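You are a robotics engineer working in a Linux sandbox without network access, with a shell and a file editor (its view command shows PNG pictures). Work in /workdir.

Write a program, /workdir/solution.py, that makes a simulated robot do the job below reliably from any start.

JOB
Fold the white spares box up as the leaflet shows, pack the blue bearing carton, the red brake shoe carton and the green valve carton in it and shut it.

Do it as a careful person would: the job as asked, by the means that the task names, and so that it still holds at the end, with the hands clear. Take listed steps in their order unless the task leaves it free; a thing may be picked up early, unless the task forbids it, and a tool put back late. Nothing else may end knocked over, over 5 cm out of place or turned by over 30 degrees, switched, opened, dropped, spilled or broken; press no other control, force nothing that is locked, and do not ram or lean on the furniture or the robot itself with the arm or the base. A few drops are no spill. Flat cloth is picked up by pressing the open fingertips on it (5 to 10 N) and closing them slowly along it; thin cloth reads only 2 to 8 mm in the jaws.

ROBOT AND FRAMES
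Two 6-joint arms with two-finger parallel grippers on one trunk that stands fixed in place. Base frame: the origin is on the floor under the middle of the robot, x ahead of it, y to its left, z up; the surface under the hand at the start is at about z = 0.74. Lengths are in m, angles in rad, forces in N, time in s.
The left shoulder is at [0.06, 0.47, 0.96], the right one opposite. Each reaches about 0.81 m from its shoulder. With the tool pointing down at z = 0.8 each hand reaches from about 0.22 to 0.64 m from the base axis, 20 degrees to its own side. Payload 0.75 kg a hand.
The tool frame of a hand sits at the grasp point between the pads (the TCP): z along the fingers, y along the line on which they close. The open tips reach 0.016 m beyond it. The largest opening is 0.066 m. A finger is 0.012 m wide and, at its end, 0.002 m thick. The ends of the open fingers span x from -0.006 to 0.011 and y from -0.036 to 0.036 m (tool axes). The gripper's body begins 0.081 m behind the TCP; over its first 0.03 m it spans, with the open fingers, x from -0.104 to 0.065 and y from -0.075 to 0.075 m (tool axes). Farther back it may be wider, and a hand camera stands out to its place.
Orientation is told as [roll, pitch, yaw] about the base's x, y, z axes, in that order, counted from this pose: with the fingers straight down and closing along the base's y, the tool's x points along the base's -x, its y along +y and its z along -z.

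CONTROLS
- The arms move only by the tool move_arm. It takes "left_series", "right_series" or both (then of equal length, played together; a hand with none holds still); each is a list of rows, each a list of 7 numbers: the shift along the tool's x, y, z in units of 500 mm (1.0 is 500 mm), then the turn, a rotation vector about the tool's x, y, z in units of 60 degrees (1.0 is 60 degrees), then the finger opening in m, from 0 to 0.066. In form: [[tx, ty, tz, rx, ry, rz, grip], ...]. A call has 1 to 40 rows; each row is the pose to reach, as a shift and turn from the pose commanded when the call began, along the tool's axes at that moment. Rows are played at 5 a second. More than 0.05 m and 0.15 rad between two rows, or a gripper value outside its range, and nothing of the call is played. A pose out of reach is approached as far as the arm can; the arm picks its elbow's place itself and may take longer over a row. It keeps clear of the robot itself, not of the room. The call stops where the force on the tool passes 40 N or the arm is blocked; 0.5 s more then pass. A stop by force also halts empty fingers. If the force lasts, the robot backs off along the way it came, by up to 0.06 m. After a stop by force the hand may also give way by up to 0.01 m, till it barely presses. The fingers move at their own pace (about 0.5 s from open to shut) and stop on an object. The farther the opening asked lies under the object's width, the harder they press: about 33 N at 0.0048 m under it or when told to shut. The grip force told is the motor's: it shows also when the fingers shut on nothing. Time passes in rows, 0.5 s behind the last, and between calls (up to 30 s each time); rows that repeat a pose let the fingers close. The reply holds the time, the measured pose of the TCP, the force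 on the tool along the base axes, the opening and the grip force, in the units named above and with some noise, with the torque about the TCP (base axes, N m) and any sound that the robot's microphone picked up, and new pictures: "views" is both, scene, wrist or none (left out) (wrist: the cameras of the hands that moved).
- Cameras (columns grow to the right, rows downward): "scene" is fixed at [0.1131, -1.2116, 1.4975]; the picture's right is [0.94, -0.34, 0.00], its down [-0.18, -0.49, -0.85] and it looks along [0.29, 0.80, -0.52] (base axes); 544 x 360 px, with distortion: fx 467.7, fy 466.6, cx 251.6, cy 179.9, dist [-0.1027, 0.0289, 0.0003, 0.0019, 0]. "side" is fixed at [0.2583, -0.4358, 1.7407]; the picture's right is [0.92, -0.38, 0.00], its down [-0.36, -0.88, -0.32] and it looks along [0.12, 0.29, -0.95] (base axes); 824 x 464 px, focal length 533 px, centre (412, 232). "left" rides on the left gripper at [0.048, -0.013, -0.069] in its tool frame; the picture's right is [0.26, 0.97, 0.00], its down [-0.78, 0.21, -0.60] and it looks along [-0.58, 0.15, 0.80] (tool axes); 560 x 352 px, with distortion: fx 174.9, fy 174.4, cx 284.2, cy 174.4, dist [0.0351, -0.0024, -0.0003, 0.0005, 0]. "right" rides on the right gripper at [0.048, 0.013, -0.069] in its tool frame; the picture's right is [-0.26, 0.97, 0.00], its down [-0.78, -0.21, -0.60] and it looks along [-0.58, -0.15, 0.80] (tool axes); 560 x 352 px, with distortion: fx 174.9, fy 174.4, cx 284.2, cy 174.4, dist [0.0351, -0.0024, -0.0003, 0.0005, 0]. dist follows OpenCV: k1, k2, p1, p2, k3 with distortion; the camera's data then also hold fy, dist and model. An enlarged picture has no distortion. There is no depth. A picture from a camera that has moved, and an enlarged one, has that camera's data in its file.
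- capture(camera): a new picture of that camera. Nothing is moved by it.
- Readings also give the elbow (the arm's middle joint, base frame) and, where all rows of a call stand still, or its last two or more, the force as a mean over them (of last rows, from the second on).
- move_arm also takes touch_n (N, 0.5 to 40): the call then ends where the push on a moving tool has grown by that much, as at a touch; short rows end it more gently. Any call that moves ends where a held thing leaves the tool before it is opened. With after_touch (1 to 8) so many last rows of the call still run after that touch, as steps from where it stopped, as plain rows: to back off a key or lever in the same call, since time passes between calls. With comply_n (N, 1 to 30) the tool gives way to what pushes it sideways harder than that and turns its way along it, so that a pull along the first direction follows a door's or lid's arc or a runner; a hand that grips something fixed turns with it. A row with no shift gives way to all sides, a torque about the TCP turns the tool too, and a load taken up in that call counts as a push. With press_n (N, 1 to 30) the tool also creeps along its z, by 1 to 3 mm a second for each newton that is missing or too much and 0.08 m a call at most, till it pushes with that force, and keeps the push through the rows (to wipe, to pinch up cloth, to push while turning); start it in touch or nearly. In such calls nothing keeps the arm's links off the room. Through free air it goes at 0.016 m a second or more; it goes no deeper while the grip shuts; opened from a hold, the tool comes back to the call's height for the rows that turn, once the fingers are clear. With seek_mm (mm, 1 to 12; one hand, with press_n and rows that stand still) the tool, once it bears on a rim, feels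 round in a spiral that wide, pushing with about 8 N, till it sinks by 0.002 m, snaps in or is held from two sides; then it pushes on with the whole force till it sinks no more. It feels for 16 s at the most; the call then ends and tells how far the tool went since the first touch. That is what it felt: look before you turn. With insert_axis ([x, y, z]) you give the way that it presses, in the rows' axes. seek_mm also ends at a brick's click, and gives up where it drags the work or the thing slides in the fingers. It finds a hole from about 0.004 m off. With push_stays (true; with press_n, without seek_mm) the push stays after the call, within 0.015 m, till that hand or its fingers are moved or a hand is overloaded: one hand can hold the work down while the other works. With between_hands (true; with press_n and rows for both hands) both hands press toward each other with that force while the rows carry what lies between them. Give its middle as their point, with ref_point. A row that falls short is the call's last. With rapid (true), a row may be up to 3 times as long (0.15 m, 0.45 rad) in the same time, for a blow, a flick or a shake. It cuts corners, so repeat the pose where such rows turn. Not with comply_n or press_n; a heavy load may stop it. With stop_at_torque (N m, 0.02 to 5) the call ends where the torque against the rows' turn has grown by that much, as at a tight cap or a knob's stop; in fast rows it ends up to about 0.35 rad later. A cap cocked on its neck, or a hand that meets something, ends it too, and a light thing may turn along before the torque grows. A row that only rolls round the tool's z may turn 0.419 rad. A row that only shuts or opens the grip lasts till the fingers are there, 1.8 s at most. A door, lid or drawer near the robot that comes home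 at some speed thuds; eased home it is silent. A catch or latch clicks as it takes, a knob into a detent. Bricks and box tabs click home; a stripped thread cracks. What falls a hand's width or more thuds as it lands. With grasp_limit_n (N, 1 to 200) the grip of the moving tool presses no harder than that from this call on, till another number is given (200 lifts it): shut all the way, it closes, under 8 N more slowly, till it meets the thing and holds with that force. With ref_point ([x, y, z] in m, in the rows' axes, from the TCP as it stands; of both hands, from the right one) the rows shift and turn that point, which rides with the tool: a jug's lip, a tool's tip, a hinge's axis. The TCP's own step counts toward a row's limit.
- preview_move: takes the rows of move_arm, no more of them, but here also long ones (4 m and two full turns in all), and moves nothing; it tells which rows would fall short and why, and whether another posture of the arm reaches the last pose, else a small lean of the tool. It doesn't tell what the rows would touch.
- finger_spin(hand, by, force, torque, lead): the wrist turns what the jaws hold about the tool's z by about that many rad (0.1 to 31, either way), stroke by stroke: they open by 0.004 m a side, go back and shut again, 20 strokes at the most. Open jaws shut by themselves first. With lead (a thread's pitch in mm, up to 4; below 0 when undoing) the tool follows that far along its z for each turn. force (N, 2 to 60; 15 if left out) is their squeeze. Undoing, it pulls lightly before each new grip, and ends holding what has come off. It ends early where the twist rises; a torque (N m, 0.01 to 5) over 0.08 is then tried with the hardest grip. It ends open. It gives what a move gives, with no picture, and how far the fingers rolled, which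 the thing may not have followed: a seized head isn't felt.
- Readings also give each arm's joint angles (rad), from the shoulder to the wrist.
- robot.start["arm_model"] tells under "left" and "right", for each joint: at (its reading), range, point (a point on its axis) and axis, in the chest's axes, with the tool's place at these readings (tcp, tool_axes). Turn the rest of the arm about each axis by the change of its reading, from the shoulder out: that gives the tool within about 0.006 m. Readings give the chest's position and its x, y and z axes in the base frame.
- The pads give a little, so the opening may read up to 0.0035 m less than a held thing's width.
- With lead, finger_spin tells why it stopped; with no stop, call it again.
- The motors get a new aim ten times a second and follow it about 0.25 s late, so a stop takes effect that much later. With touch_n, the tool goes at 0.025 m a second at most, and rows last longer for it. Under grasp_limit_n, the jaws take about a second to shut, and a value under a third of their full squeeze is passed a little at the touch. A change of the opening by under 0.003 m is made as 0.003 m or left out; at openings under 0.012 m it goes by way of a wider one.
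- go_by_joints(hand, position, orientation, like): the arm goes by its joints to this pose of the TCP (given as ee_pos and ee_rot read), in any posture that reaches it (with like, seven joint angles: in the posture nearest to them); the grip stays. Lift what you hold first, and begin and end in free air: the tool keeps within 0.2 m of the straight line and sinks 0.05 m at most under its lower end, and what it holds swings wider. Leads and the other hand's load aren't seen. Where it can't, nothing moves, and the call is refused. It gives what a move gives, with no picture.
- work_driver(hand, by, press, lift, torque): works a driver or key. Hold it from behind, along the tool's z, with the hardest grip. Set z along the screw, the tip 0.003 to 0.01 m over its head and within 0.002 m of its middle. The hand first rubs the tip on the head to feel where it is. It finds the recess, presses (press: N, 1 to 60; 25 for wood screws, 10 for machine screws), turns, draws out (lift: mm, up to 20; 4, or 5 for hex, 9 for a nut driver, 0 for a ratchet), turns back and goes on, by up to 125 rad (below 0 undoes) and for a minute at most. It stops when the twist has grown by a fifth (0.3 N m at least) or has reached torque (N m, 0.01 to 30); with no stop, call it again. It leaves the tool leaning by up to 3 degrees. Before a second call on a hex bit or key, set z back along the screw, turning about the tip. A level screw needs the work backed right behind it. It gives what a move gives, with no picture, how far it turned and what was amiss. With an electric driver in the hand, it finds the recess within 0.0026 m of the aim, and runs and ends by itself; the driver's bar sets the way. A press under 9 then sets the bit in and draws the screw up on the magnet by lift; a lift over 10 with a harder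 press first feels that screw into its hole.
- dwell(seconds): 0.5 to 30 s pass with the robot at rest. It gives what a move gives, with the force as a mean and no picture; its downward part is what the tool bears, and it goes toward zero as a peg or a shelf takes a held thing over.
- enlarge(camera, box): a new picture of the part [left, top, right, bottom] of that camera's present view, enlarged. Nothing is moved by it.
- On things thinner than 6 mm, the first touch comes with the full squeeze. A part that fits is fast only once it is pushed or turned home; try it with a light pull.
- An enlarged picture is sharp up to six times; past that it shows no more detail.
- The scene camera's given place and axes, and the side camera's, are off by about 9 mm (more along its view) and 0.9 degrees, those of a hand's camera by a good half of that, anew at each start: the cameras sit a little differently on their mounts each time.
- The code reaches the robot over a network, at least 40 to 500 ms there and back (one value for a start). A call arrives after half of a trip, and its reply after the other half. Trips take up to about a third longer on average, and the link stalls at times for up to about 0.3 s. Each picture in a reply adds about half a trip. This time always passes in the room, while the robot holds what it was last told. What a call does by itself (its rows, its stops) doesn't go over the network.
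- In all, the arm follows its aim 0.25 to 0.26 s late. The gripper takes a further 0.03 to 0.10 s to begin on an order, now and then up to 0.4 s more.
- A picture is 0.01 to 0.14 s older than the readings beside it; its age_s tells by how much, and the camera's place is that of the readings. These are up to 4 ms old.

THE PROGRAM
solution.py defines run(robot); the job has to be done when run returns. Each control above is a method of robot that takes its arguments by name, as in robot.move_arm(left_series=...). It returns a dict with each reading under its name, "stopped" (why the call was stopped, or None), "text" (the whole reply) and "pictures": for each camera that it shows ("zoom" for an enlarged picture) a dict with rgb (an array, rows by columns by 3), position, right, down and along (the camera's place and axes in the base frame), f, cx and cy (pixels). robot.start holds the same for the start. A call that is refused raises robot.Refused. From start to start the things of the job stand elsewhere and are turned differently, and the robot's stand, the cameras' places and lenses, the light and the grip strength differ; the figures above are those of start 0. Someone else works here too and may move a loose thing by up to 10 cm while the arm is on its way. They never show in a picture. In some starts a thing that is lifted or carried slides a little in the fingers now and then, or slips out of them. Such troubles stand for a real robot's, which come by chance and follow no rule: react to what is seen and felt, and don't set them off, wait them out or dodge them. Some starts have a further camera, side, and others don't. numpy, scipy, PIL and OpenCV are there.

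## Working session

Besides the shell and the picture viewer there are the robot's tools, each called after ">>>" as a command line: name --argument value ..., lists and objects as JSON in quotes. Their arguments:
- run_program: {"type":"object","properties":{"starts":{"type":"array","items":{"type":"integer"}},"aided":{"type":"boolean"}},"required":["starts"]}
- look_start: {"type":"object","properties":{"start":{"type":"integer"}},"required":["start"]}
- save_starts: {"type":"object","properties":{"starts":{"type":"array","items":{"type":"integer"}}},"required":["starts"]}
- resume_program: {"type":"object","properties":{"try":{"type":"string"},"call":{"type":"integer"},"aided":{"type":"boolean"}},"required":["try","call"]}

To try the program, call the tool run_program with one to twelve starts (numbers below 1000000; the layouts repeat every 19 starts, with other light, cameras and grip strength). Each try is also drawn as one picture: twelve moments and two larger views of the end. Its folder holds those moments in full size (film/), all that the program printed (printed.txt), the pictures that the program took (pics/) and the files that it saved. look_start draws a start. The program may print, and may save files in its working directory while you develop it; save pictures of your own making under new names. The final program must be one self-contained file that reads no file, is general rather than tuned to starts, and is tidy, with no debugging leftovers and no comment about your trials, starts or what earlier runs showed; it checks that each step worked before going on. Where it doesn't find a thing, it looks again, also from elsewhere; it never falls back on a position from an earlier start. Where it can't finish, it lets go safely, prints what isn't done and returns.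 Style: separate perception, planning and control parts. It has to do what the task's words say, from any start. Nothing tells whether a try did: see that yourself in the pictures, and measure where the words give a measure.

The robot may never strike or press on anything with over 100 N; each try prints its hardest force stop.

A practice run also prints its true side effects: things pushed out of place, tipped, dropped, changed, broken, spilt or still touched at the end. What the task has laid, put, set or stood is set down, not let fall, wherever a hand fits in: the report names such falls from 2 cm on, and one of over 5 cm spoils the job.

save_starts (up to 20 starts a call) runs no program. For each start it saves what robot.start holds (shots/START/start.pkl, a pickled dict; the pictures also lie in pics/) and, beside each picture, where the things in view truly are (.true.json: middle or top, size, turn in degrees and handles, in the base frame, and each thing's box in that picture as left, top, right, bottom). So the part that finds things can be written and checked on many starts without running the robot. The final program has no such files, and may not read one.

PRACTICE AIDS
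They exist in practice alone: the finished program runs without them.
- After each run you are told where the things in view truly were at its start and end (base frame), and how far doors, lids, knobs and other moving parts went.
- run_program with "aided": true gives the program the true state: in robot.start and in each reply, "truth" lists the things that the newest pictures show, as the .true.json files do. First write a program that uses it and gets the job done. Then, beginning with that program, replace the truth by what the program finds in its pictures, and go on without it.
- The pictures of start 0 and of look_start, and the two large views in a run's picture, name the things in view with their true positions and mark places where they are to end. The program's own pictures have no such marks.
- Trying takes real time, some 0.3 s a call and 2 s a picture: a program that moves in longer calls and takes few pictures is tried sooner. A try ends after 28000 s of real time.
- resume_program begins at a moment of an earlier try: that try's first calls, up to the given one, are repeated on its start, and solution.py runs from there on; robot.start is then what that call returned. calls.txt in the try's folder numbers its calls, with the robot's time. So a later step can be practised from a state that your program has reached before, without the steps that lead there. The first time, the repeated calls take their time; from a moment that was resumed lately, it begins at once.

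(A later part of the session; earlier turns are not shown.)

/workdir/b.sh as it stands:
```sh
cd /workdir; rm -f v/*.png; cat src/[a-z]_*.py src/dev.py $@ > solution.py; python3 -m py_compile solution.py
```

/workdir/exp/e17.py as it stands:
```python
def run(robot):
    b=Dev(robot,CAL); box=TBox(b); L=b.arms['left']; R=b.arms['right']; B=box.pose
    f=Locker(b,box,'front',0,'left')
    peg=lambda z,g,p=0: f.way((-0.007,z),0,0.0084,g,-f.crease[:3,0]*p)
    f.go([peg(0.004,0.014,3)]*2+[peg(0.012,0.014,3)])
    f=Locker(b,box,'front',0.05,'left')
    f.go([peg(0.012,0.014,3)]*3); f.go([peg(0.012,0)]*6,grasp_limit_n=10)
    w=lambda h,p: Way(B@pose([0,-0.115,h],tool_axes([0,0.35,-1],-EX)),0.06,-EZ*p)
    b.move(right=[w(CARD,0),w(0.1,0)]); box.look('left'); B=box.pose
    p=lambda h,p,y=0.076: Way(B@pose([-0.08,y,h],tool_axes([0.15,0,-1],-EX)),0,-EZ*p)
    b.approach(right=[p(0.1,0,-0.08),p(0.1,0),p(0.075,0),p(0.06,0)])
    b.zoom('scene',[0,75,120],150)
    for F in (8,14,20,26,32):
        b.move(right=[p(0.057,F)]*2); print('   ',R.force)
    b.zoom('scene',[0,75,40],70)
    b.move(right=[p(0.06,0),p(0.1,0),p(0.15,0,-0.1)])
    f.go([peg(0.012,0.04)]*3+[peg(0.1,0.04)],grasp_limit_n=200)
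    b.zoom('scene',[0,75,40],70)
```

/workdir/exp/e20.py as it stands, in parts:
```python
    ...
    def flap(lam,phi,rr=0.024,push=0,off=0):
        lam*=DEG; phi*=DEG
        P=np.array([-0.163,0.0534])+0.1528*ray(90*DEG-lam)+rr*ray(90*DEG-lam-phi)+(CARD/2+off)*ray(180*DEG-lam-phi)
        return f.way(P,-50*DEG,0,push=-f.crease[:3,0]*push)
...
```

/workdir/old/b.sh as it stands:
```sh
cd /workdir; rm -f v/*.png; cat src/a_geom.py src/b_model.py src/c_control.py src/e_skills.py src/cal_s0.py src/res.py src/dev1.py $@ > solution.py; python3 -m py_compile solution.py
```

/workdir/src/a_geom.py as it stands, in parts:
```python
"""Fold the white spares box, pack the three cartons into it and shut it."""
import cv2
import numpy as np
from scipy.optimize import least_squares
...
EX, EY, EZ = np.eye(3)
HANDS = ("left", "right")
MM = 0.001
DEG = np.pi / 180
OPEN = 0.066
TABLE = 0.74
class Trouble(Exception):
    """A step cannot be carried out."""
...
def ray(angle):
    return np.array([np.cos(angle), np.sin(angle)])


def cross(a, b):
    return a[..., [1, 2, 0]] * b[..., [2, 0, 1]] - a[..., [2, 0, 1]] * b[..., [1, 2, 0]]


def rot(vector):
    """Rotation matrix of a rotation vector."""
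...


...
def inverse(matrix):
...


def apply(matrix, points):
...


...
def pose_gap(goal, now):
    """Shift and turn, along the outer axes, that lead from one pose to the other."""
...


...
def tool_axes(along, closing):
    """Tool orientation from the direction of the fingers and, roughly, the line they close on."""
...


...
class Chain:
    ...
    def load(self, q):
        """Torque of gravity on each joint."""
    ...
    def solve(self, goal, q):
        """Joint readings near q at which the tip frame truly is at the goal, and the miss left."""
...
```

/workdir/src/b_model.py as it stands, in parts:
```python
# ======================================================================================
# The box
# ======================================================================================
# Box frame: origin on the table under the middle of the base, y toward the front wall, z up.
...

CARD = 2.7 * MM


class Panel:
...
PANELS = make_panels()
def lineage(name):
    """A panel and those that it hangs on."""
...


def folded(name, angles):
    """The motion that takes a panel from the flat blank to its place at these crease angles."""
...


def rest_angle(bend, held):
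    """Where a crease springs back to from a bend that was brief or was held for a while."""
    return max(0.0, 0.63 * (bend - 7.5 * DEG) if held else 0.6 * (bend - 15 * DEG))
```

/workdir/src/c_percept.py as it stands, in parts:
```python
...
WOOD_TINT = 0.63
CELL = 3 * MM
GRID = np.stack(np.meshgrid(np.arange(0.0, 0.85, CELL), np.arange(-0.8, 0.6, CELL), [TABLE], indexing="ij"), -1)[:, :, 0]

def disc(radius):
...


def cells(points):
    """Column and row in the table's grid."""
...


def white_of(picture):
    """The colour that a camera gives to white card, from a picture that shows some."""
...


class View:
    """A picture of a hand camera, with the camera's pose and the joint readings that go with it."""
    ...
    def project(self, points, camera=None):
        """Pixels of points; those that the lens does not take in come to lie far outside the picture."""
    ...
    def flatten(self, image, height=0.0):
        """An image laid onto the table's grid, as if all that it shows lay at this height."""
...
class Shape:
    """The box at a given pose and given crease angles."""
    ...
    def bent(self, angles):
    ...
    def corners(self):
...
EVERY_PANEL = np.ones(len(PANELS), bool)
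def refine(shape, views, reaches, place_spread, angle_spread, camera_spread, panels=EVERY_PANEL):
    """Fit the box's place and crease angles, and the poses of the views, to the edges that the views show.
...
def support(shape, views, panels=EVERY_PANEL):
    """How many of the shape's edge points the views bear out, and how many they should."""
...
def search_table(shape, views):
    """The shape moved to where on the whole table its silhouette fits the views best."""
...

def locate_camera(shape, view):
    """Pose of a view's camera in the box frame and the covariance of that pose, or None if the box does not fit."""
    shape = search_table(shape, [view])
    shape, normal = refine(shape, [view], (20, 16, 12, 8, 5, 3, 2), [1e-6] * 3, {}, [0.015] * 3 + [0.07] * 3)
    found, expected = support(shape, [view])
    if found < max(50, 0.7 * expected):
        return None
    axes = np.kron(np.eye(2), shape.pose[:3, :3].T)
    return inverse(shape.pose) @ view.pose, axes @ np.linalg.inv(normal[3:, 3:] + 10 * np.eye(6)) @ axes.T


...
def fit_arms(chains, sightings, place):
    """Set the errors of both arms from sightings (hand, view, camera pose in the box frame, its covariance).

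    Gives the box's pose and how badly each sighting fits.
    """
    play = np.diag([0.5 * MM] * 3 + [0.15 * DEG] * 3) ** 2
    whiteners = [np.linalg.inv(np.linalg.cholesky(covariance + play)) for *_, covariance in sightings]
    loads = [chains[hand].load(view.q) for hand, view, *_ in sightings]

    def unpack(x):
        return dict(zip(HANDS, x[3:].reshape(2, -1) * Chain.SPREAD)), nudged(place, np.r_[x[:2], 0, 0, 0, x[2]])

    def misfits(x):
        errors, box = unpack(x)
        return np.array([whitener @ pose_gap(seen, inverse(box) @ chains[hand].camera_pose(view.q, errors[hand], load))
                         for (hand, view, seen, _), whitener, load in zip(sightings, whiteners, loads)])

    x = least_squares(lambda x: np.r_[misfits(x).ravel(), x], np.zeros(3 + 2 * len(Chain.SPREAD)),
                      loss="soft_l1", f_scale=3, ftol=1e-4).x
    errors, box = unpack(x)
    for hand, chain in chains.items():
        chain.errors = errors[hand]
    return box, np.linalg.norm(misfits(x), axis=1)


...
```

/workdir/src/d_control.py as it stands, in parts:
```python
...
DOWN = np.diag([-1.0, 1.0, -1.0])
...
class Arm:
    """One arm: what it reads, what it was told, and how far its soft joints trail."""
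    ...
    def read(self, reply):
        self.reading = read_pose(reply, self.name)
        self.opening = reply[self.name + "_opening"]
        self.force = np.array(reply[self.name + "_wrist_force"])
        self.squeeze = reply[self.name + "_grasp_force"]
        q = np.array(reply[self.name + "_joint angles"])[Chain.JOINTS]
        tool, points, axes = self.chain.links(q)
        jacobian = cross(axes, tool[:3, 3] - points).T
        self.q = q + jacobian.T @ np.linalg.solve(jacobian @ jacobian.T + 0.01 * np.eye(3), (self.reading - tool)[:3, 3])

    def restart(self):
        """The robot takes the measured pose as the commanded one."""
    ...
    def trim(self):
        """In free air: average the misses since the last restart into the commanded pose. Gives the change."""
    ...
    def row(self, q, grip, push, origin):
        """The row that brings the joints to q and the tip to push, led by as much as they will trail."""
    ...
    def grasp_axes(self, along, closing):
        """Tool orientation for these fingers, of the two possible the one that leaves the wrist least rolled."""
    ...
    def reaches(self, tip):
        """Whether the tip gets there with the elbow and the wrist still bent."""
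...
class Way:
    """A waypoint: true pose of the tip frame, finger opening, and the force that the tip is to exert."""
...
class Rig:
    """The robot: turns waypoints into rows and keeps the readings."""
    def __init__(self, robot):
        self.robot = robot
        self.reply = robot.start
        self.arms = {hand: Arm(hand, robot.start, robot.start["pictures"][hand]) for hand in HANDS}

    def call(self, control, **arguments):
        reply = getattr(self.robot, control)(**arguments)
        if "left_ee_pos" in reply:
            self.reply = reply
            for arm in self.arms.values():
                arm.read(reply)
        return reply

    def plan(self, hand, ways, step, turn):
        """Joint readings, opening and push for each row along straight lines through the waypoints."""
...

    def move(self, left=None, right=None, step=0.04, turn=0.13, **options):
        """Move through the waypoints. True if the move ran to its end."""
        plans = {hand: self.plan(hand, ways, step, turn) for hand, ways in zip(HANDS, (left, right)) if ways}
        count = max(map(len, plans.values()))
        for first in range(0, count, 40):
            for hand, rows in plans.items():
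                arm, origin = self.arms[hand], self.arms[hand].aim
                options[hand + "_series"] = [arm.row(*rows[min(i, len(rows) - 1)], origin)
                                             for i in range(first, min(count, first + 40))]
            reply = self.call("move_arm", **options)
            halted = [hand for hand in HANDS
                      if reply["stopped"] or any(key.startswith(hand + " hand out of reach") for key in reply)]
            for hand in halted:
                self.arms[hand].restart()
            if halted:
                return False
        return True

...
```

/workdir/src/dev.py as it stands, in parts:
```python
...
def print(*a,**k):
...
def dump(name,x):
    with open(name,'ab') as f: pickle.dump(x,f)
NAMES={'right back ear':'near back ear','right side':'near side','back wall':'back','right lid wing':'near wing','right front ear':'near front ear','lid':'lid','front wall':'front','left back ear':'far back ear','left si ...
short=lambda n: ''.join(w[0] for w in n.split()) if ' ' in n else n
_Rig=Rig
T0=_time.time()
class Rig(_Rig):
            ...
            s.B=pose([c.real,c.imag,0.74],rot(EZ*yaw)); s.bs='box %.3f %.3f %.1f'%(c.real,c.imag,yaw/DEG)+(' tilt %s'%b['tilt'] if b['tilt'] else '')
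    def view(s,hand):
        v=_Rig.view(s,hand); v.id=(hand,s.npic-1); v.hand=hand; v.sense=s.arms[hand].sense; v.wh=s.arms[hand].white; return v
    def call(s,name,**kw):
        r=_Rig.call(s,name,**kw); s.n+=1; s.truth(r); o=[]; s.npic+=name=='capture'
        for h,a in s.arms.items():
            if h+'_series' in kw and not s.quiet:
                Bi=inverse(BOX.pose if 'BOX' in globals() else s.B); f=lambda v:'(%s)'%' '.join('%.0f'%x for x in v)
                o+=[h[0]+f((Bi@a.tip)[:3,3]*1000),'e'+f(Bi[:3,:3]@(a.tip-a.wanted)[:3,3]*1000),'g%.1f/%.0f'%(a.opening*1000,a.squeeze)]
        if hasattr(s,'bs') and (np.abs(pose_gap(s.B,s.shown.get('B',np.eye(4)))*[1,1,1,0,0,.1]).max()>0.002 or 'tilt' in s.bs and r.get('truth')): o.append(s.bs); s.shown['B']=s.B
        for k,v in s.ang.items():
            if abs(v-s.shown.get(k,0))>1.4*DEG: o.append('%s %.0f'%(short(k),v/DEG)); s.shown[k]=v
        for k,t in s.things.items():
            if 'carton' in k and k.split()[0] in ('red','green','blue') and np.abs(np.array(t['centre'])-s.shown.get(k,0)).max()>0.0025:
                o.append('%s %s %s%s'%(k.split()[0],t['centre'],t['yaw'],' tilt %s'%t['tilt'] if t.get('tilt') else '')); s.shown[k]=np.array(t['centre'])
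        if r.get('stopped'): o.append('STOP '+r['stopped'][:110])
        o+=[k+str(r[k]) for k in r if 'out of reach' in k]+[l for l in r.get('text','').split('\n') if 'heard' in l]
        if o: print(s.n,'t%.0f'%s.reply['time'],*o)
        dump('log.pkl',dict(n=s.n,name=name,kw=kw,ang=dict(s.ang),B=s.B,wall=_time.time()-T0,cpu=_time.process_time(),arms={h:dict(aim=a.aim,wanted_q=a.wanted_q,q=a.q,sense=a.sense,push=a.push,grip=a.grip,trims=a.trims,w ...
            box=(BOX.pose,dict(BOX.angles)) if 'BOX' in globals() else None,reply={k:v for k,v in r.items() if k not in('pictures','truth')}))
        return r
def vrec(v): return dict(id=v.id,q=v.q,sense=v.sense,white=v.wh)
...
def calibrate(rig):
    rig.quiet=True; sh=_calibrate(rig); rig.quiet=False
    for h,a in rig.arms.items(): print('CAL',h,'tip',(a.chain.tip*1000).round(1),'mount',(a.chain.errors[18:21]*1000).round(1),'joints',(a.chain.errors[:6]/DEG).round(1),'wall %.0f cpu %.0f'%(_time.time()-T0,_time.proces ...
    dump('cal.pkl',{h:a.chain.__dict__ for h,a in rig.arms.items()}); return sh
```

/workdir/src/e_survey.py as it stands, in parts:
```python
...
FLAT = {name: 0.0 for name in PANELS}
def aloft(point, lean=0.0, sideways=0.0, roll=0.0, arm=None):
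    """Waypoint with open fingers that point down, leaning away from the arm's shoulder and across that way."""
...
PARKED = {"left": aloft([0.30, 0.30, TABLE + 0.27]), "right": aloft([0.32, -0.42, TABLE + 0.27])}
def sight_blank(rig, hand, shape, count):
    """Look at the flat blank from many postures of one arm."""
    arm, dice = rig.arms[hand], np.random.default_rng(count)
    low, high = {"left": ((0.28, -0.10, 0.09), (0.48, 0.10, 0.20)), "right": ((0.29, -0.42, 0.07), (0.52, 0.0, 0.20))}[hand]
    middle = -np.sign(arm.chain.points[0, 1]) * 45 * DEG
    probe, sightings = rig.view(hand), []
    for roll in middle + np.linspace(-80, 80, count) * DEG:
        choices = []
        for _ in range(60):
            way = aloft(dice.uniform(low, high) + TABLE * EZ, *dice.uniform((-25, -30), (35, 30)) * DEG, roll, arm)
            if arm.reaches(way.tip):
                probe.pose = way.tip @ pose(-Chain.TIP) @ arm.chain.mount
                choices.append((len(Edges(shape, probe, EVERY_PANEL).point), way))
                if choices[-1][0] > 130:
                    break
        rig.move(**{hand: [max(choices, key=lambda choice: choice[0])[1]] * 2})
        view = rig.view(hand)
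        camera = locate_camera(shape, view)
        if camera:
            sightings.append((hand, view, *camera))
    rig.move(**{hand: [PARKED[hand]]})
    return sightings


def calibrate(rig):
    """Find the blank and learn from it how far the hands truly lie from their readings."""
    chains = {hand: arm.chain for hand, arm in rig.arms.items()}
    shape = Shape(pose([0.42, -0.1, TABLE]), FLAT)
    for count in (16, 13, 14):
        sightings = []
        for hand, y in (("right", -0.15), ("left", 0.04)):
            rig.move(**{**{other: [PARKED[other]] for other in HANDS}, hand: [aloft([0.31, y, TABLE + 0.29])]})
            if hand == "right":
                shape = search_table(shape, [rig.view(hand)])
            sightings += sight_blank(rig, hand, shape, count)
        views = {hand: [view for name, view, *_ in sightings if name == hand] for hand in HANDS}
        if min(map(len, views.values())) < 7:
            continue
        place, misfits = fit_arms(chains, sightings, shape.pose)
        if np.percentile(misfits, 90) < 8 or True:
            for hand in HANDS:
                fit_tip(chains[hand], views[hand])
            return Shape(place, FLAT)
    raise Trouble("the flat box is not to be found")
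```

>>> run_program --starts '[0,1,13,17]' --aided true

```text
start 0: the program ran to its end; ended at 140 s after 71 calls; force stops 0; side effects: none; picture: runs/049_start0/film.png
truly, at the start (base frame, m): white spares box middle [0.474, -0.168, 0.741], turned 163.0 degrees; blue bearing carton middle [0.361, 0.139, 0.749], turned 21.0 degrees; white spares box inside top [0.473, -0.17, 0.743], turned 163.0 degrees; red brake shoe carton middle [0.565, 0.133, 0.749], turned 143.0 degrees; green valve carton middle [0.342, 0.055, 0.749], turned 156.0 degrees; grey hip guide middle [0.385, 0.272, 0.781], turned -90.0 degrees; white spares box right back ear middle [0.32, -0.233, 0.741], turned to 0.0 degrees (shut 90.0, open 0.0); white spares box right side middle [0.352, -0.13, 0.741], turned to 0.0 degrees (shut 90.0, open 0.0); white spares box back wall middle [0.442, -0.272, 0.741], turned to -0.0 degrees (shut 90.0, open 0.0); white spares box right lid wing middle [0.298, -0.338, 0.741], turned to 0.0 degrees (shut 90.0, open 0.0); white spares box right front ear middle [0.383, -0.028, 0.741], turned to -0.0 degrees (shut 90.0, open 0.0); white spares box lid middle [0.412, -0.37, 0.741], turned to 0.0 degrees (shut 90.0, open 0.0); green foam cell middle [0.36, 0.345, 0.768], turned -88.0 degrees; white spares box front wall middle [0.506, -0.065, 0.741], turned to -0.0 degrees (shut 90.0, open 0.0); grey hip guide middle [0.53, 0.272, 0.781], turned -90.0 degrees; yellow foam cell middle [0.443, 0.345, 0.762], turned -88.0 degrees
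truly, at the end (base frame, m): white spares box middle [0.474, -0.168, 0.741], turned 163.0 degrees; blue bearing carton middle [0.361, 0.139, 0.749], turned 21.0 degrees; white spares box inside top [0.473, -0.17, 0.743], turned 163.0 degrees; red brake shoe carton middle [0.565, 0.133, 0.749], turned 143.0 degrees; green valve carton middle [0.342, 0.055, 0.749], turned 156.0 degrees; grey hip guide middle [0.385, 0.272, 0.781], turned -90.0 degrees; green foam cell middle [0.36, 0.345, 0.768], turned -88.0 degrees; white spares box lid flap middle [0.382, -0.464, 0.741], turned to 0.0 degrees (shut 90.0, open 0.0); white spares box right lid wing middle [0.298, -0.338, 0.741], turned to 0.0 degrees (shut 90.0, open 0.0); yellow foam cell middle [0.443, 0.345, 0.762], turned -88.0 degrees; white spares box lid middle [0.412, -0.37, 0.741], turned to 0.0 degrees (shut 90.0, open 0.0); grey hip guide middle [0.53, 0.272, 0.781], turned -90.0 degrees; green foam cell middle [0.526, 0.345, 0.768], turned -87.0 degrees; white spares box right back ear middle [0.32, -0.233, 0.741], turned to 0.0 degrees (shut 90.0, open 0.0); white spares box back wall middle [0.442, -0.272, 0.741], turned to -0.0 degrees (shut 90.0, open 0.0); white spares box left lid wing middle [0.523, -0.408, 0.741], turned to 0.0 degrees (shut 90.0, open 0.0)
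truly, parts that move: white spares box right back ear turns from 90 (shut) to 0 (open) degrees: 0 at the start, 0 to 0 on the way, 0 at the end; white spares box right side turns from 90 (shut) to 0 (open) degrees: 0 at the start, 0 to 0 on the way, 0 at the end; white spares box back wall turns from 90 (shut) to 0 (open) degrees: -0 at the start, -0 to -0 on the way, -0 at the end; white spares box right lid wing turns from 90 (shut) to 0 (open) degrees: 0 at the start, 0 to 0 on the way, 0 at the end; white spares box right front ear turns from 90 (shut) to 0 (open) degrees: -0 at the start, -0 to -0 on the way, -0 at the end; white spares box lid turns from 90 (shut) to 0 (open) degrees: 0 at the start, 0 to 0 on the way, 0 at the end; white spares box front wall turns from 90 (shut) to 0 (open) degrees: -0 at the start, -0 to -0 on the way, -0 at the end; white spares box wall top turns from 90 (shut) to 0 (open) degrees: -0 at the start, -0 to -0 on the way, -0 at the end

start 1: the program ran to its end; ended at 122 s after 71 calls; force stops 0; side effects: none; picture: runs/049_start1/film.png
truly, at the start (base frame, m): white spares box middle [0.399, -0.121, 0.741], turned 173.0 degrees; blue bearing carton middle [0.57, 0.213, 0.749], turned -126.0 degrees; white spares box inside top [0.399, -0.123, 0.743], turned 173.0 degrees; red brake shoe carton middle [0.559, 0.107, 0.749], turned -120.0 degrees; green valve carton middle [0.418, 0.196, 0.749], turned -174.0 degrees; white spares box inner wall middle [0.421, 0.045, 0.741], turned to -0.0 degrees (shut 90.0, open 0.0); white spares box right front ear middle [0.286, 0.002, 0.741], turned to -0.0 degrees (shut 90.0, open 0.0); grey hip guide middle [0.335, 0.322, 0.781], turned -90.0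 degrees; white spares box wall top middle [0.417, 0.016, 0.741], turned to -0.0 degrees (shut 90.0, open 0.0); white spares box right side middle [0.272, -0.105, 0.741], turned to 0.0 degrees (shut 90.0, open 0.0); white spares box front wall middle [0.413, -0.014, 0.741], turned to -0.0 degrees (shut 90.0, open 0.0); white spares box right back ear middle [0.258, -0.211, 0.741], turned to 0.0 degrees (shut 90.0, open 0.0); grey hip guide middle [0.48, 0.322, 0.781], turned -90.0 degrees; white spares box back wall middle [0.385, -0.229, 0.741], turned to -0.0 degrees (shut 90.0, open 0.0); green foam cell middle [0.31, 0.395, 0.768], turned -88.0 degrees; yellow foam cell middle [0.393, 0.395, 0.762], turned -88.0 degrees
truly, at the end (base frame, m): white spares box middle [0.399, -0.121, 0.741], turned 173.0 degrees; blue bearing carton middle [0.57, 0.213, 0.749], turned -126.0 degrees; white spares box inside top [0.399, -0.123, 0.743], turned 173.0 degrees; red brake shoe carton middle [0.559, 0.107, 0.749], turned -120.0 degrees; green valve carton middle [0.418, 0.196, 0.749], turned -174.0 degrees; grey hip guide middle [0.335, 0.322, 0.781], turned -90.0 degrees; green foam cell middle [0.31, 0.395, 0.768], turned -88.0 degrees; white spares box lid flap middle [0.359, -0.428, 0.741], turned to 0.0 degrees (shut 90.0, open 0.0); yellow foam cell middle [0.393, 0.395, 0.762], turned -88.0 degrees; grey hip guide middle [0.48, 0.322, 0.781], turned -90.0 degrees; white spares box lid middle [0.372, -0.331, 0.741], turned to 0.0 degrees (shut 90.0, open 0.0); white spares box right lid wing middle [0.255, -0.319, 0.741], turned to 0.0 degrees (shut 90.0, open 0.0); green foam cell middle [0.476, 0.395, 0.768], turned -87.0 degrees; white spares box left lid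 wing middle [0.488, -0.349, 0.741], turned to 0.0 degrees (shut 90.0, open 0.0); white spares box back wall middle [0.385, -0.229, 0.741], turned to -0.0 degrees (shut 90.0, open 0.0); white spares box right back ear middle [0.258, -0.211, 0.741], turned to 0.0 degrees (shut 90.0, open 0.0)
truly, parts that move: white spares box inner wall turns from 90 (shut) to 0 (open) degrees: -0 at the start, -0 to -0 on the way, -0 at the end; white spares box right front ear turns from 90 (shut) to 0 (open) degrees: -0 at the start, -0 to -0 on the way, -0 at the end; white spares box wall top turns from 90 (shut) to 0 (open) degrees: -0 at the start, -0 to -0 on the way, -0 at the end; white spares box right side turns from 90 (shut) to 0 (open) degrees: 0 at the start, 0 to 0 on the way, 0 at the end; white spares box front wall turns from 90 (shut) to 0 (open) degrees: -0 at the start, -0 to -0 on the way, -0 at the end; white spares box right back ear turns from 90 (shut) to 0 (open) degrees: 0 at the start, 0 to 0 on the way, 0 at the end; white spares box back wall turns from 90 (shut) to 0 (open) degrees: -0 at the start, -0 to -0 on the way, -0 at the end; white spares box right lid wing turns from 90 (shut) to 0 (open) degrees: 0 at the start, 0 to 0 on the way, 0 at the end

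start 13: the program ran to its end; ended at 134 s after 71 calls; force stops 0; side effects: none; picture: runs/049_start13/film.png
truly, at the start (base frame, m): white spares box middle [0.404, -0.007, 0.741], turned 157.0 degrees; blue bearing carton middle [0.299, 0.227, 0.749], turned -175.0 degrees; white spares box inside top [0.403, -0.009, 0.743], turned 157.0 degrees; red brake shoe carton middle [0.319, 0.3, 0.749], turned 16.0 degrees; green valve carton middle [0.569, 0.26, 0.749], turned -44.0 degrees; grey hip guide middle [0.335, 0.422, 0.781], turned -90.0 degrees; white spares box right back ear middle [0.244, -0.055, 0.741], turned to 0.0 degrees (shut 90.0, open 0.0); white spares box right side middle [0.286, 0.044, 0.741], turned to 0.0 degrees (shut 90.0, open 0.0); grey hip guide middle [0.48, 0.422, 0.781], turned -90.0 degrees; green foam cell middle [0.31, 0.495, 0.768], turned -88.0 degrees; white spares box back wall middle [0.361, -0.107, 0.741], turned to -0.0 degrees (shut 90.0, open 0.0); yellow foam cell middle [0.393, 0.495, 0.762], turned -88.0 degrees; white spares box right lid wing middle [0.211, -0.158, 0.741], turned to 0.0 degrees (shut 90.0, open 0.0); white spares box right front ear middle [0.329, 0.142, 0.741], turned to -0.0 degrees (shut 90.0, open 0.0); green foam cell middle [0.476, 0.495, 0.768], turned -87.0 degrees; white spares box lid middle [0.32, -0.201, 0.741], turned to -0.0 degrees (shut 90.0, open 0.0)
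truly, at the end (base frame, m): white spares box middle [0.404, -0.007, 0.741], turned 157.0 degrees; blue bearing carton middle [0.299, 0.227, 0.749], turned -175.0 degrees; white spares box inside top [0.403, -0.009, 0.743], turned 157.0 degrees; red brake shoe carton middle [0.319, 0.3, 0.749], turned 16.0 degrees; green valve carton middle [0.569, 0.26, 0.749], turned -44.0 degrees; grey hip guide middle [0.335, 0.422, 0.781], turned -90.0 degrees; white spares box lid flap middle [0.281, -0.292, 0.741], turned to 0.0 degrees (shut 90.0, open 0.0); white spares box right front ear middle [0.329, 0.142, 0.741], turned to -0.0 degrees (shut 90.0, open 0.0); grey hip guide middle [0.48, 0.422, 0.781], turned -90.0 degrees; green foam cell middle [0.31, 0.495, 0.768], turned -88.0 degrees; yellow foam cell middle [0.393, 0.495, 0.762], turned -88.0 degrees; white spares box left lid wing middle [0.426, -0.251, 0.741], turned to 0.0 degrees (shut 90.0, open 0.0); white spares box lid middle [0.32, -0.201, 0.741], turned to -0.0 degrees (shut 90.0, open 0.0); white spares box inner wall middle [0.47, 0.147, 0.741], turned to -0.0 degrees (shut 90.0, open 0.0); white spares box wall top middle [0.459, 0.12, 0.741], turned to -0.0 degrees (shut 90.0, open 0.0); green foam cell middle [0.476, 0.495, 0.768], turned -87.0 degrees
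truly, parts that move: white spares box right back ear turns from 90 (shut) to 0 (open) degrees: 0 at the start, 0 to 0 on the way, 0 at the end; white spares box right side turns from 90 (shut) to 0 (open) degrees: 0 at the start, 0 to 0 on the way, 0 at the end; white spares box back wall turns from 90 (shut) to 0 (open) degrees: -0 at the start, -0 to -0 on the way, -0 at the end; white spares box right lid wing turns from 90 (shut) to 0 (open) degrees: 0 at the start, 0 to 0 on the way, 0 at the end; white spares box right front ear turns from 90 (shut) to 0 (open) degrees: -0 at the start, -0 to -0 on the way, -0 at the end; white spares box lid turns from 90 (shut) to 0 (open) degrees: -0 at the start, -0 to -0 on the way, -0 at the end; white spares box lid flap turns from 90 (shut) to 0 (open) degrees: 0 at the start, 0 to 0 on the way, 0 at the end; white spares box left lid wing turns from 90 (shut) to 0 (open) degrees: 0 at the start, 0 to 0 on the way, 0 at the end

start 17: the program ran to its end; ended at 118 s after 71 calls; force stops 0; side effects: none; picture: runs/049_start17/film.png
truly, at the start (base frame, m): white spares box middle [0.455, -0.188, 0.741], turned -178.0 degrees; blue bearing carton middle [0.502, 0.142, 0.749], turned -167.0 degrees; white spares box inside top [0.455, -0.19, 0.743], turned -178.0 degrees; red brake shoe carton middle [0.394, 0.109, 0.749], turned -108.0 degrees; green valve carton middle [0.281, 0.011, 0.749], turned 119.0 degrees; white spares box right side middle [0.327, -0.193, 0.741], turned to 0.0 degrees (shut 90.0, open 0.0); white spares box right back ear middle [0.331, -0.3, 0.741], turned to 0.0 degrees (shut 90.0, open 0.0); white spares box right front ear middle [0.323, -0.085, 0.741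], turned to -0.0 degrees (shut 90.0, open 0.0); white spares box back wall middle [0.459, -0.296, 0.741], turned to -0.0 degrees (shut 90.0, open 0.0); white spares box front wall middle [0.451, -0.08, 0.741], turned to -0.0 degrees (shut 90.0, open 0.0); white spares box wall top middle [0.45, -0.05, 0.741], turned to -0.0 degrees (shut 90.0, open 0.0); white spares box inner wall middle [0.449, -0.021, 0.741], turned to -0.0 degrees (shut 90.0, open 0.0); white spares box right lid wing middle [0.345, -0.407, 0.741], turned to 0.0 degrees (shut 90.0, open 0.0); white spares box left side middle [0.583, -0.184, 0.741], turned to 0.0 degrees (shut 90.0, open 0.0); white spares box lid middle [0.462, -0.399, 0.741], turned to 0.0 degrees (shut 90.0, open 0.0); white spares box left back ear middle [0.587, -0.291, 0.741], turned to 0.0 degrees (shut 90.0, open 0.0)
truly, at the end (base frame, m): white spares box middle [0.455, -0.188, 0.741], turned -178.0 degrees; blue bearing carton middle [0.502, 0.142, 0.749], turned -167.0 degrees; white spares box inside top [0.455, -0.19, 0.743], turned -178.0 degrees; red brake shoe carton middle [0.394, 0.109, 0.749], turned -108.0 degrees; green valve carton middle [0.281, 0.011, 0.749], turned 119.0 degrees; grey hip guide middle [0.335, 0.272, 0.781], turned -90.0 degrees; green foam cell middle [0.31, 0.345, 0.768], turned -88.0 degrees; yellow foam cell middle [0.393, 0.345, 0.762], turned -88.0 degrees; white spares box right lid wing middle [0.345, -0.407, 0.741], turned to 0.0 degrees (shut 90.0, open 0.0); grey hip guide middle [0.48, 0.272, 0.781], turned -90.0 degrees; white spares box right back ear middle [0.331, -0.3, 0.741], turned to 0.0 degrees (shut 90.0, open 0.0); green foam cell middle [0.476, 0.345, 0.768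], turned -87.0 degrees; white spares box lid middle [0.462, -0.399, 0.741], turned to 0.0 degrees (shut 90.0, open 0.0); white spares box lid flap middle [0.466, -0.498, 0.741], turned to 0.0 degrees (shut 90.0, open 0.0); white spares box back wall middle [0.459, -0.296, 0.741], turned to -0.0 degrees (shut 90.0, open 0.0); white spares box right side middle [0.327, -0.193, 0.741], turned to 0.0 degrees (shut 90.0, open 0.0)
truly, parts that move: white spares box right side turns from 90 (shut) to 0 (open) degrees: 0 at the start, 0 to 0 on the way, 0 at the end; white spares box right back ear turns from 90 (shut) to 0 (open) degrees: 0 at the start, 0 to 0 on the way, 0 at the end; white spares box right front ear turns from 90 (shut) to 0 (open) degrees: -0 at the start, -0 to -0 on the way, -0 at the end; white spares box back wall turns from 90 (shut) to 0 (open) degrees: -0 at the start, -0 to -0 on the way, -0 at the end; white spares box front wall turns from 90 (shut) to 0 (open) degrees: -0 at the start, -0 to -0 on the way, -0 at the end; white spares box wall top turns from 90 (shut) to 0 (open) degrees: -0 at the start, -0 to -0 on the way, -0 at the end; white spares box inner wall turns from 90 (shut) to 0 (open) degrees: -0 at the start, -0 to -0 on the way, -0 at the end; white spares box right lid wing turns from 90 (shut) to 0 (open) degrees: 0 at the start, 0 to 0 on the way, 0 at the end
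```

```bash
cd /workdir; for d in $(ls -d runs/* | tail -4); do echo $d; cat $d/out.txt | tr -s ' '; done
```

```text
runs/049_start0
1 t2 box 0.474 -0.168 -17.1 blue [0.361, 0.139, 0.749] 21.0 red [0.565, 0.133, 0.749] 143.0 green [0.342, 0.055, 0.749] 156.0
CAL gauge [-5.9 -1.8] -0.36 [15, 12] [1.8 1.3 1.2 2.2 1. 2.2 1.7 0.8 3.7 0.7 0.9 0.7 0.9 0.7 0.8 1.1 0.9 1.3 1.7 1.6 1.1 1.2 1.6 1. 1.3 1.1 1.4]
CAL left tip [ 2.6 -0.2 18.9] mount [ 2.2 -1.2 -10.5] joints [ 0.7 0.4 -0.1 -1.6 -0.5 0.5] wall 176 cpu 43
CAL right tip [ 2.7 0.1 18.7] mount [-2.4 4.8 4. ] joints [ 0.9 0.1 -0.3 -3.8 1.2 2.6] wall 176 cpu 43
runs/049_start1
1 t2 box 0.399 -0.121 -7.5 blue [0.57, 0.213, 0.749] -126.0 red [0.559, 0.107, 0.749] -120.0 green [0.418, 0.196, 0.749] -174.0
CAL gauge [-1.4 0.5] -0.39 [15, 16] [1.4 1.2 2.7 1.4 1.6 1.7 1.7 1.4 1.3 1.1 1.7 0.6 1.6 1.2 1. 2.1 1. 0.4 1.1 0.8 0.9 1.7 0.7 0.9 0.6 0.8 1.2 0.8 0.7 1.8 0.7]
CAL left tip [ 3.2 -0.1 17.5] mount [-5.7 0.7 2.5] joints [ 0.7 0.9 -0.5 -2. -0. -4.2] wall 170 cpu 46
CAL right tip [ 2.1 -0. 18.5] mount [-1.6 1.3 -0.6] joints [ 0.2 -0.3 -0.6 -0.4 0.8 -0.2] wall 170 cpu 46
runs/049_start13
1 t2 box 0.403 -0.007 -23.0 blue [0.299, 0.227, 0.749] -175.0 red [0.319, 0.3, 0.749] 16.0 green [0.569, 0.26, 0.749] -44.0
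CAL gauge [-0.2 0.1] -0.56 [15, 16] [1.6 1.6 1.4 1.6 0.6 2. 1.4 1.5 1.3 1.3 1.4 0.9 1.5 1. 2.3 1.7 0.8 1.9 1.1 1.8 1.3 1.2 0.9 1.7 1.1 0.9 1.3 0.9 0.9 1. 1. ]
CAL left tip [ 2.8 -0.2 18.3] mount [-0.2 1.8 0.6] joints [ 1. -0.1 -0.2 -2.6 -1. 1.5] wall 180 cpu 46
CAL right tip [ 2.8 0. 17.5] mount [ 1.6 -1.4 9.7] joints [-1.2 -0.4 -0.1 3.2 1. 0.9] wall 180 cpu 46
runs/049_start17
1 t2 box 0.455 -0.188 2.0 blue [0.502, 0.142, 0.749] -167.0 red [0.394, 0.109, 0.749] -108.0 green [0.281, 0.011, 0.749] 119.0
CAL gauge [-5.3 0.2] 0.14 [12, 12] [ 2.5 1.5 1.7 2.2 1.9 2.3 1.3 1.1 0.6 2. 10.3 2.1 1.6 1.9 0.7 1.4 1. 0.9 0.7 1.7 0.6 0.8 0.9 1.2]
CAL left tip [ 2.5 -0.1 17. ] mount [-2.1 0.6 3.9] joints [-0.5 1.1 -0.9 1. 2.2 -5.1] wall 165 cpu 43
CAL right tip [ 3.2 0.2 17.4] mount [-6.3 -3.7 -3. ] joints [ 1.7 -0.3 0.1 -4.3 -0.5 1.6] wall 165 cpu 43
```

```bash
cd /workdir && python3 - <<'E'
import sys,glob,re,pickle
sys.path.insert(0,'tools'); import logs
seen={}
for d in sorted(glob.glob('runs/*')):
    try: L=logs.read(d)
    except Exception: continue
    if L and isinstance(L[0],list): L=L[0]
    for e in L:
        r=e['reply']
        for t in [r.get('stopped')]+[k+': '+str(r[k]) for k in r if not k.startswith(('left_','right_','chest','time','truth','text','stopped','arm_model'))]:
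            if t: seen.setdefault(re.sub(r'[-\d.]+|left|right','#',t),(d[5:8],e.get('n'),t[:230]))
for v in seen.values(): print(v)
E
python3 - <<'E'
from PIL import Image
a=Image.open('/workdir/runs/046_start0/pics/310_zoom.png'); b=Image.open('/workdir/runs/046_start0/pics/306_zoom.png').crop((150,0,450,260)).resize((535,464))
m=Image.new('RGB',(a.width+535,464)); m.paste(a,(0,0)); m.paste(b,(a.width,0)); m.save('/workdir/v/a.png')
E
```

```text
('005', 1, 'right hand would fall short: row 2 (row 2: the arm is stretched; short by 0.306 m and 0.0 rad; no clear posture reaches the last pose from here)')
('005', 2, "left joints allow a turn about the tool's z of: [3.142, -2.793]")
('005', 3, '1.60 times; it has an f, cx and cy of its own: ')
('007', 56, 'stopped in row 3 (right hand): the force on the tool passed its limit at 40 N (the readings are from after the stop); the commanded pose is now the measured one')
('007', 56, 'stops so far: 1, the hardest at 40 N')
('007', 66, "stopped in row 5 (right hand): the force on the tool changed by as much as was asked; the commanded pose now lies on the row's line, as far along as the tool got")
('008', 1, "right hand out of reach, approached as far as the arm can: row 21 (row 21: the arm would meet the robot's body; short by 0.01 m and 0.0 rad)")
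('012', 9, 'taken: ')
('022', 3, 'stopped in row 10 (right hand): the held thing left the tool; the commanded pose is now the measured one')
('040', 169, 'right hand out of reach, approached as far as the arm can: row 9 (row 9: the arm would meet the other arm; short by 0.011 m and 0.0 rad)')
('044', 158, 'heard: click, click')
```

View /workdir/v/a.png

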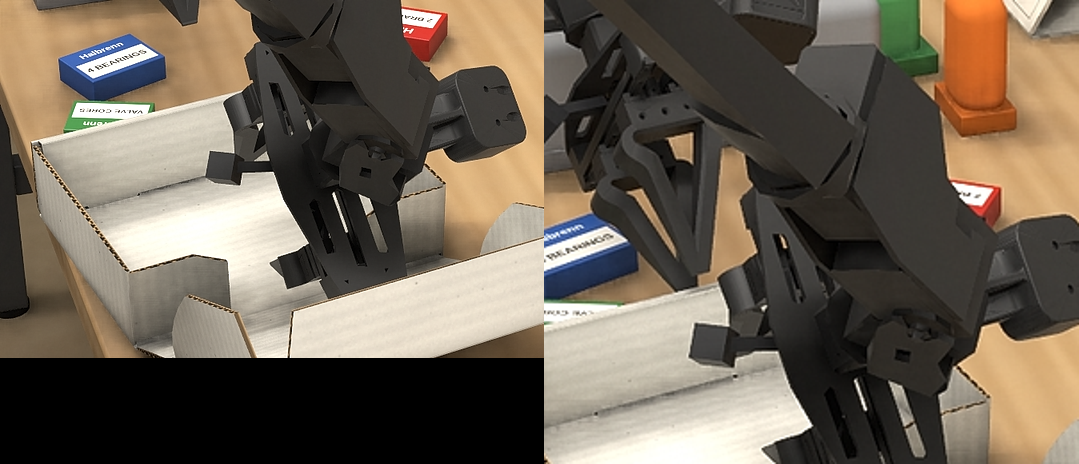

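```bash
cd /workdir && python3 - <<'E'
s=open('src/d_control.py').read()
i=s.index('    def move(self, left=None'); 
s=s[:i]+'''    def move(self, left=None, right=None, step=0.04, turn=0.13, carrying=False, **options):
        """Move through the waypoints. Card that slackens in the jaws stops a call, too; then the move is taken up again."""
        plans = {hand: self.plan(hand, ways, step, turn) for hand, ways in zip(HANDS, (left, right)) if ways}
        first, count, pauses = 0, max(map(len, plans.values())), 0
        while first < count:
            for hand, rows in plans.items():
                arm, origin = self.arms[hand], self.arms[hand].aim
                options[hand + "_series"] = [arm.row(*rows[min(i, len(rows) - 1)], origin)
                                             for i in range(first, min(count, first + 40))]
            reply = self.call("move_arm", **options)
            stop = reply["stopped"]
            short = [hand for hand in plans if any(key.startswith(hand + " hand out of reach") for key in reply)]
            for hand in HANDS if stop else short:
                arm = self.arms[hand]
                plans.setdefault(hand, [(arm.wanted_q, arm.grip, arm.push)])
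                arm.restart()
            slack = re.search(r"row (\\d+).*held thing left", stop or "")
            if short or (stop and (carrying or not slack or pauses > 5)):
                raise Trouble(stop or f"the {short[0]} hand falls short")
            first = min(first + int(slack[1]), count - 1) if stop else first + 40
            pauses += bool(stop)

    def travel(self, **ways):
        """Move through free air, and make good what the hands miss their last waypoints by."""
        for _ in range(3):
            self.move(**ways)
            if max([self.arms[hand].trim() for hand in ways]) < 5 * MM:
                return
            ways = {hand: path[-1:] for hand, path in ways.items()}

    def let_go(self):
        """Ease the jaws open and draw both hands back and up, as far as that goes."""
        for hand, arm in self.arms.items():
            for shift in (0 * EZ, 0.02 * EZ - 0.05 * arm.tip[:3, 2], 0.06 * EZ - 0.03 * arm.outward(arm.tip[:3, 3])):
                with contextlib.suppress(Trouble):
                    if arm.tip[2, 3] < TABLE + 0.2:
                        self.move(**{hand: [Way(pose(shift) @ arm.tip, arm.opening + 0.012)] * 2}, step=0.015,
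                                  grasp_limit_n=200)

    def wait(self, seconds):
        self.call("dwell", seconds=seconds)

    def view(self, hand, part=None):
        """A new picture of a hand's camera, or of a part of it, enlarged."""
        reply = self.call("capture", camera=hand) if part is None else self.call("enlarge", camera=hand, box=part)
        picture, arm = reply["pictures"][hand if part is None else "zoom"], self.arms[hand]
        if arm.white is None:
            arm.white = white_of(picture)
        return View(picture, arm.white, arm.chain, arm.q)
'''
s=s.replace('''        reply = getattr(self.robot, control)(**arguments)
''','''        try:
            reply = getattr(self.robot, control)(**arguments)
        except self.robot.Refused as refusal:
            raise Trouble(f"the robot refuses: {refusal}") from refusal
        self.clicks += str(reply.get("heard", "")).count("click")
''').replace("        self.reply = robot.start\n","        self.clicks = 0\n").replace("            self.reply = reply\n","")
open('src/d_control.py','w').write(s)
s=open('src/a_geom.py').read().replace("import cv2\n","import contextlib\nimport itertools\nimport re\n\nimport cv2\n"); open('src/a_geom.py','w').write(s)
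s=open('src/b_model.py').read()
s+='''

CARTONS = {"green": (0.055, 0.040, 0.018), "blue": (0.060, 0.045, 0.018), "red": (0.075, 0.045, 0.018)}


class Carton:
    """A carton as it rests: the pose of the middle of its underside, and its size along that pose's axes."""

    def __init__(self, x, y, yaw, size):
        self.pose, self.size = pose([x, y, TABLE], rot(EZ * yaw)), np.array(size)
        self.spot = self.pose[:3, 3]
        self.corners = apply(self.pose, np.array(list(itertools.product((-0.5, 0.5), (-0.5, 0.5), (0, 1)))) * size)
'''
s=s.replace("# The box\n","# The box and the cartons\n")
open('src/b_model.py','w').write(s)
s=open('src/c_percept.py').read()
s=s.replace('''def locate_camera(shape, view):
    """Pose of a view's camera in the box frame and the covariance of that pose, or None if the box does not fit."""
    shape = search_table(shape, [view])
    shape, normal''','''def track(shape, views, worked):
    """The shape fitted to the views, after work on the creases given with their possible angles in degrees."""
    moving = np.any([shape.CARRIES[name] for name in worked] + [~EVERY_PANEL], 0)
    shape = refine(shape, views, (16, 12, 8, 5, 3), [0.015, 0.015, 5 * DEG], {}, CAMERA_PLAY, ~moving)[0]

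    def merit(candidate):
        found, expected = support(candidate, views, moving)
        return found - 0.45 * expected

    choices = itertools.product(*(np.arange(low, high + 1, 3) * DEG for low, high in worked.values()))
    shape = max((shape.bent(dict(zip(worked, angles))) for angles in choices), key=merit)
    loose = {name: (5 if name in worked else 1.5) * DEG for name, angle in shape.angles.items() if angle or name in worked}
    return refine(shape, views, (4, 3, 2), [5 * MM, 5 * MM, 2 * DEG], loose, CAMERA_PLAY)[0]


def fits(shape, views, share=0.7, least=50):
    found, expected = support(shape, views)
    return found >= max(least, share * expected)


def locate_camera(shape, view):
    """Pose of a view's camera in the box frame and the covariance of that pose, or None if the box does not fit."""
    view = copy.copy(view)
    shape, normal''').replace('''    found, expected = support(shape, [view])
    if found < max(50, 0.7 * expected):
''','''    if not fits(shape, [view], 0.85):
''').replace("CELL = 3 * MM\n","CAMERA_PLAY = np.array([0.4 * MM] * 3 + [0.12 * DEG] * 3)\nCELL = 3 * MM\n").replace('''    play = np.diag([0.5 * MM] * 3 + [0.15 * DEG] * 3) ** 2
''','').replace("covariance + play","covariance + np.diag(CAMERA_PLAY ** 2)")
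s+='''

def coloured(view, colour):
    red, green, blue = view.smooth.transpose(2, 0, 1)
    return np.uint8({"red": (red > 1.8 * green + 0.04) & (green < 1.4 * blue + 0.02),
                     "green": green > 1.15 * np.maximum(red, blue) + 0.03,
                     "blue": blue > np.maximum(1.35 * red, 1.15 * green) + 0.04,
                     "wood": (abs(blue - WOOD_TINT * red) < 0.09 * red) & (abs(green - 0.8 * red) < 0.07 * red) & (red > 0.35),
                     }[colour])


def patches(view, colour):
    """Points over the table where the view shows a patch of this colour that could be a carton."""
    flat = np.uint8(view.flatten(coloured(view, colour), 0.015) > 0.5)
    _, _, stats, middles = cv2.connectedComponentsWithStats(cv2.morphologyEx(flat, cv2.MORPH_CLOSE, disc(2)))
    return [GRID[round(row), round(column)] + 0.015 * EZ for (column, row), area in zip(middles[1:], stats[1:, 4] * CELL ** 2)
            if 3e-4 < area < 8e-3]


def fit_carton(view, colour, near):
    """The carton whose outline matches the coloured patch at a point of an enlarged view, or None."""
    mask = cv2.morphologyEx(coloured(view, colour), cv2.MORPH_CLOSE, disc(3))
    middle = tuple(map(float, view.project(near)))
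    pixel = np.linalg.norm(near - view.pose[:3, 3]) / view.lens["f"]
    hulls = [cv2.convexHull(contour) for contour in cv2.findContours(mask, cv2.RETR_EXTERNAL, cv2.CHAIN_APPROX_SIMPLE)[0]]
    hulls = [hull for hull in hulls if cv2.pointPolygonTest(hull, middle, True) * pixel > -0.01]
    if not hulls:
        return None
    hull = max(hulls, key=cv2.contourArea)
    if mask[cv2.fillConvexPoly(np.zeros_like(mask), hull, 1) > 0].mean() > 0.93:
        return None
    directions = ray(np.arange(0, 360, 10) * DEG)
    extent = (hull[:, 0] @ directions).max(0)

    def misses(x, size):
        miss = ((view.project(Carton(*x, size).corners) @ directions).max(0) - extent) * pixel
        return miss - 0.6 * miss.mean()

    a, b, c = CARTONS[colour]
    tries = [(least_squares(misses, [*near[:2], yaw], x_scale=[1, 1, 30], args=(size,), max_nfev=15), size)
             for size in ((a, b, c), (a, c, b), (b, c, a)) for yaw in np.arange(4) * np.pi / 4]
    best, size = min(tries, key=lambda each: each[0].cost)
    return Carton(*best.x, size) if np.sqrt(np.mean(best.fun ** 2)) < 1.8 * MM else None


def room_around(views, carton):
    """For each cell of the table's grid, how far it is from anything but bare table and this carton."""
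    bare = np.uint8(np.any([view.flatten(coloured(view, "wood")) > 0.5 for view in views], 0))
    own = cv2.fillConvexPoly(np.zeros_like(bare), cv2.convexHull(np.int32(np.round(cells(carton.corners)))), 1)
    bare = cv2.morphologyEx(bare | cv2.dilate(own, disc(5)), cv2.MORPH_CLOSE, disc(2))
    return cv2.distanceTransform(bare, cv2.DIST_L2, 5) * CELL
'''
open('src/c_percept.py','w').write(s)
s=open('src/a_geom.py').read().replace("import contextlib\n","import contextlib\nimport copy\n"); open('src/a_geom.py','w').write(s)
s=open('src/e_survey.py').read()
s=s.replace("camera = locate_camera(shape, view)","camera = locate_camera(shape, view) or locate_camera(search_table(shape, [view]), view)")
s=s.replace("(16, 13, 14)","(12, 13, 14)").replace("np.percentile(misfits, 90) < 8 or True","np.percentile(misfits, 85) < 5").replace("    rig.move(**{hand: [PARKED[hand]]})\n    return sightings","    return sightings")
s+='''

class Box:
    """What is known of the box, and the looks that keep it up to date."""

    LOOKOUTS = (((-0.085, -0.05), 0, 10), ((0.0, -0.13), 90, 8), ((0.02, -0.03), 0, 5), ((-0.02, -0.22), 60, 5))

    def __init__(self, rig, shape):
        self.rig, self.shape = rig, shape

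    @property
    def pose(self):
        return self.shape.pose

    @property
    def angles(self):
        return self.shape.angles

    def expect(self, **degrees):
        self.shape = self.shape.bent({name: angle * DEG for name, angle in degrees.items()})

    def survey(self, worked):
        """Look at the whole box from above, from two places or, if it does not show as thought, from more."""
        views, middle = [], np.clip(self.pose[:3, 3], (0.37, -0.25, TABLE), (0.43, -0.08, TABLE))
        height = max(0.15, np.vstack(self.shape.corners())[:, 2].max() - TABLE + 0.06)
        for offset, roll, lean in self.LOOKOUTS:
            axes = rot(EZ * roll * DEG) @ rot(-EY * lean * DEG) @ DOWN
            self.rig.move([PARKED["left"]], [Way(pose(middle + [*offset, height], axes), OPEN)] * 2)
            views.append(self.rig.view("right"))
            if len(views) > 1:
                if self.adopt(self.shape, views, worked) or self.adopt(search_table(self.shape, views), views, worked):
                    return
                height = max(height, 0.22)
        raise Trouble("the box is not to be made out")

    def adopt(self, guess, views, worked):
        views = [copy.copy(view) for view in views]
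        shape = track(guess, views, worked)
        if fits(shape, views):
            self.shape = shape
        return self.shape is shape

    def confirm(self, hand):
        """Make sure, from where a hand is, that the box has stayed put."""
        views = [self.rig.view(hand)]
        shape = refine(self.shape, views, (5, 3, 2), [0.7 * MM, 0.7 * MM, 0.3 * DEG], {}, CAMERA_PLAY)[0]
        if not fits(shape, views, 0.4, 0):
            raise Trouble("the box has moved")
        self.shape = shape


class Finder:
    """Finds cartons with the left hand's camera."""

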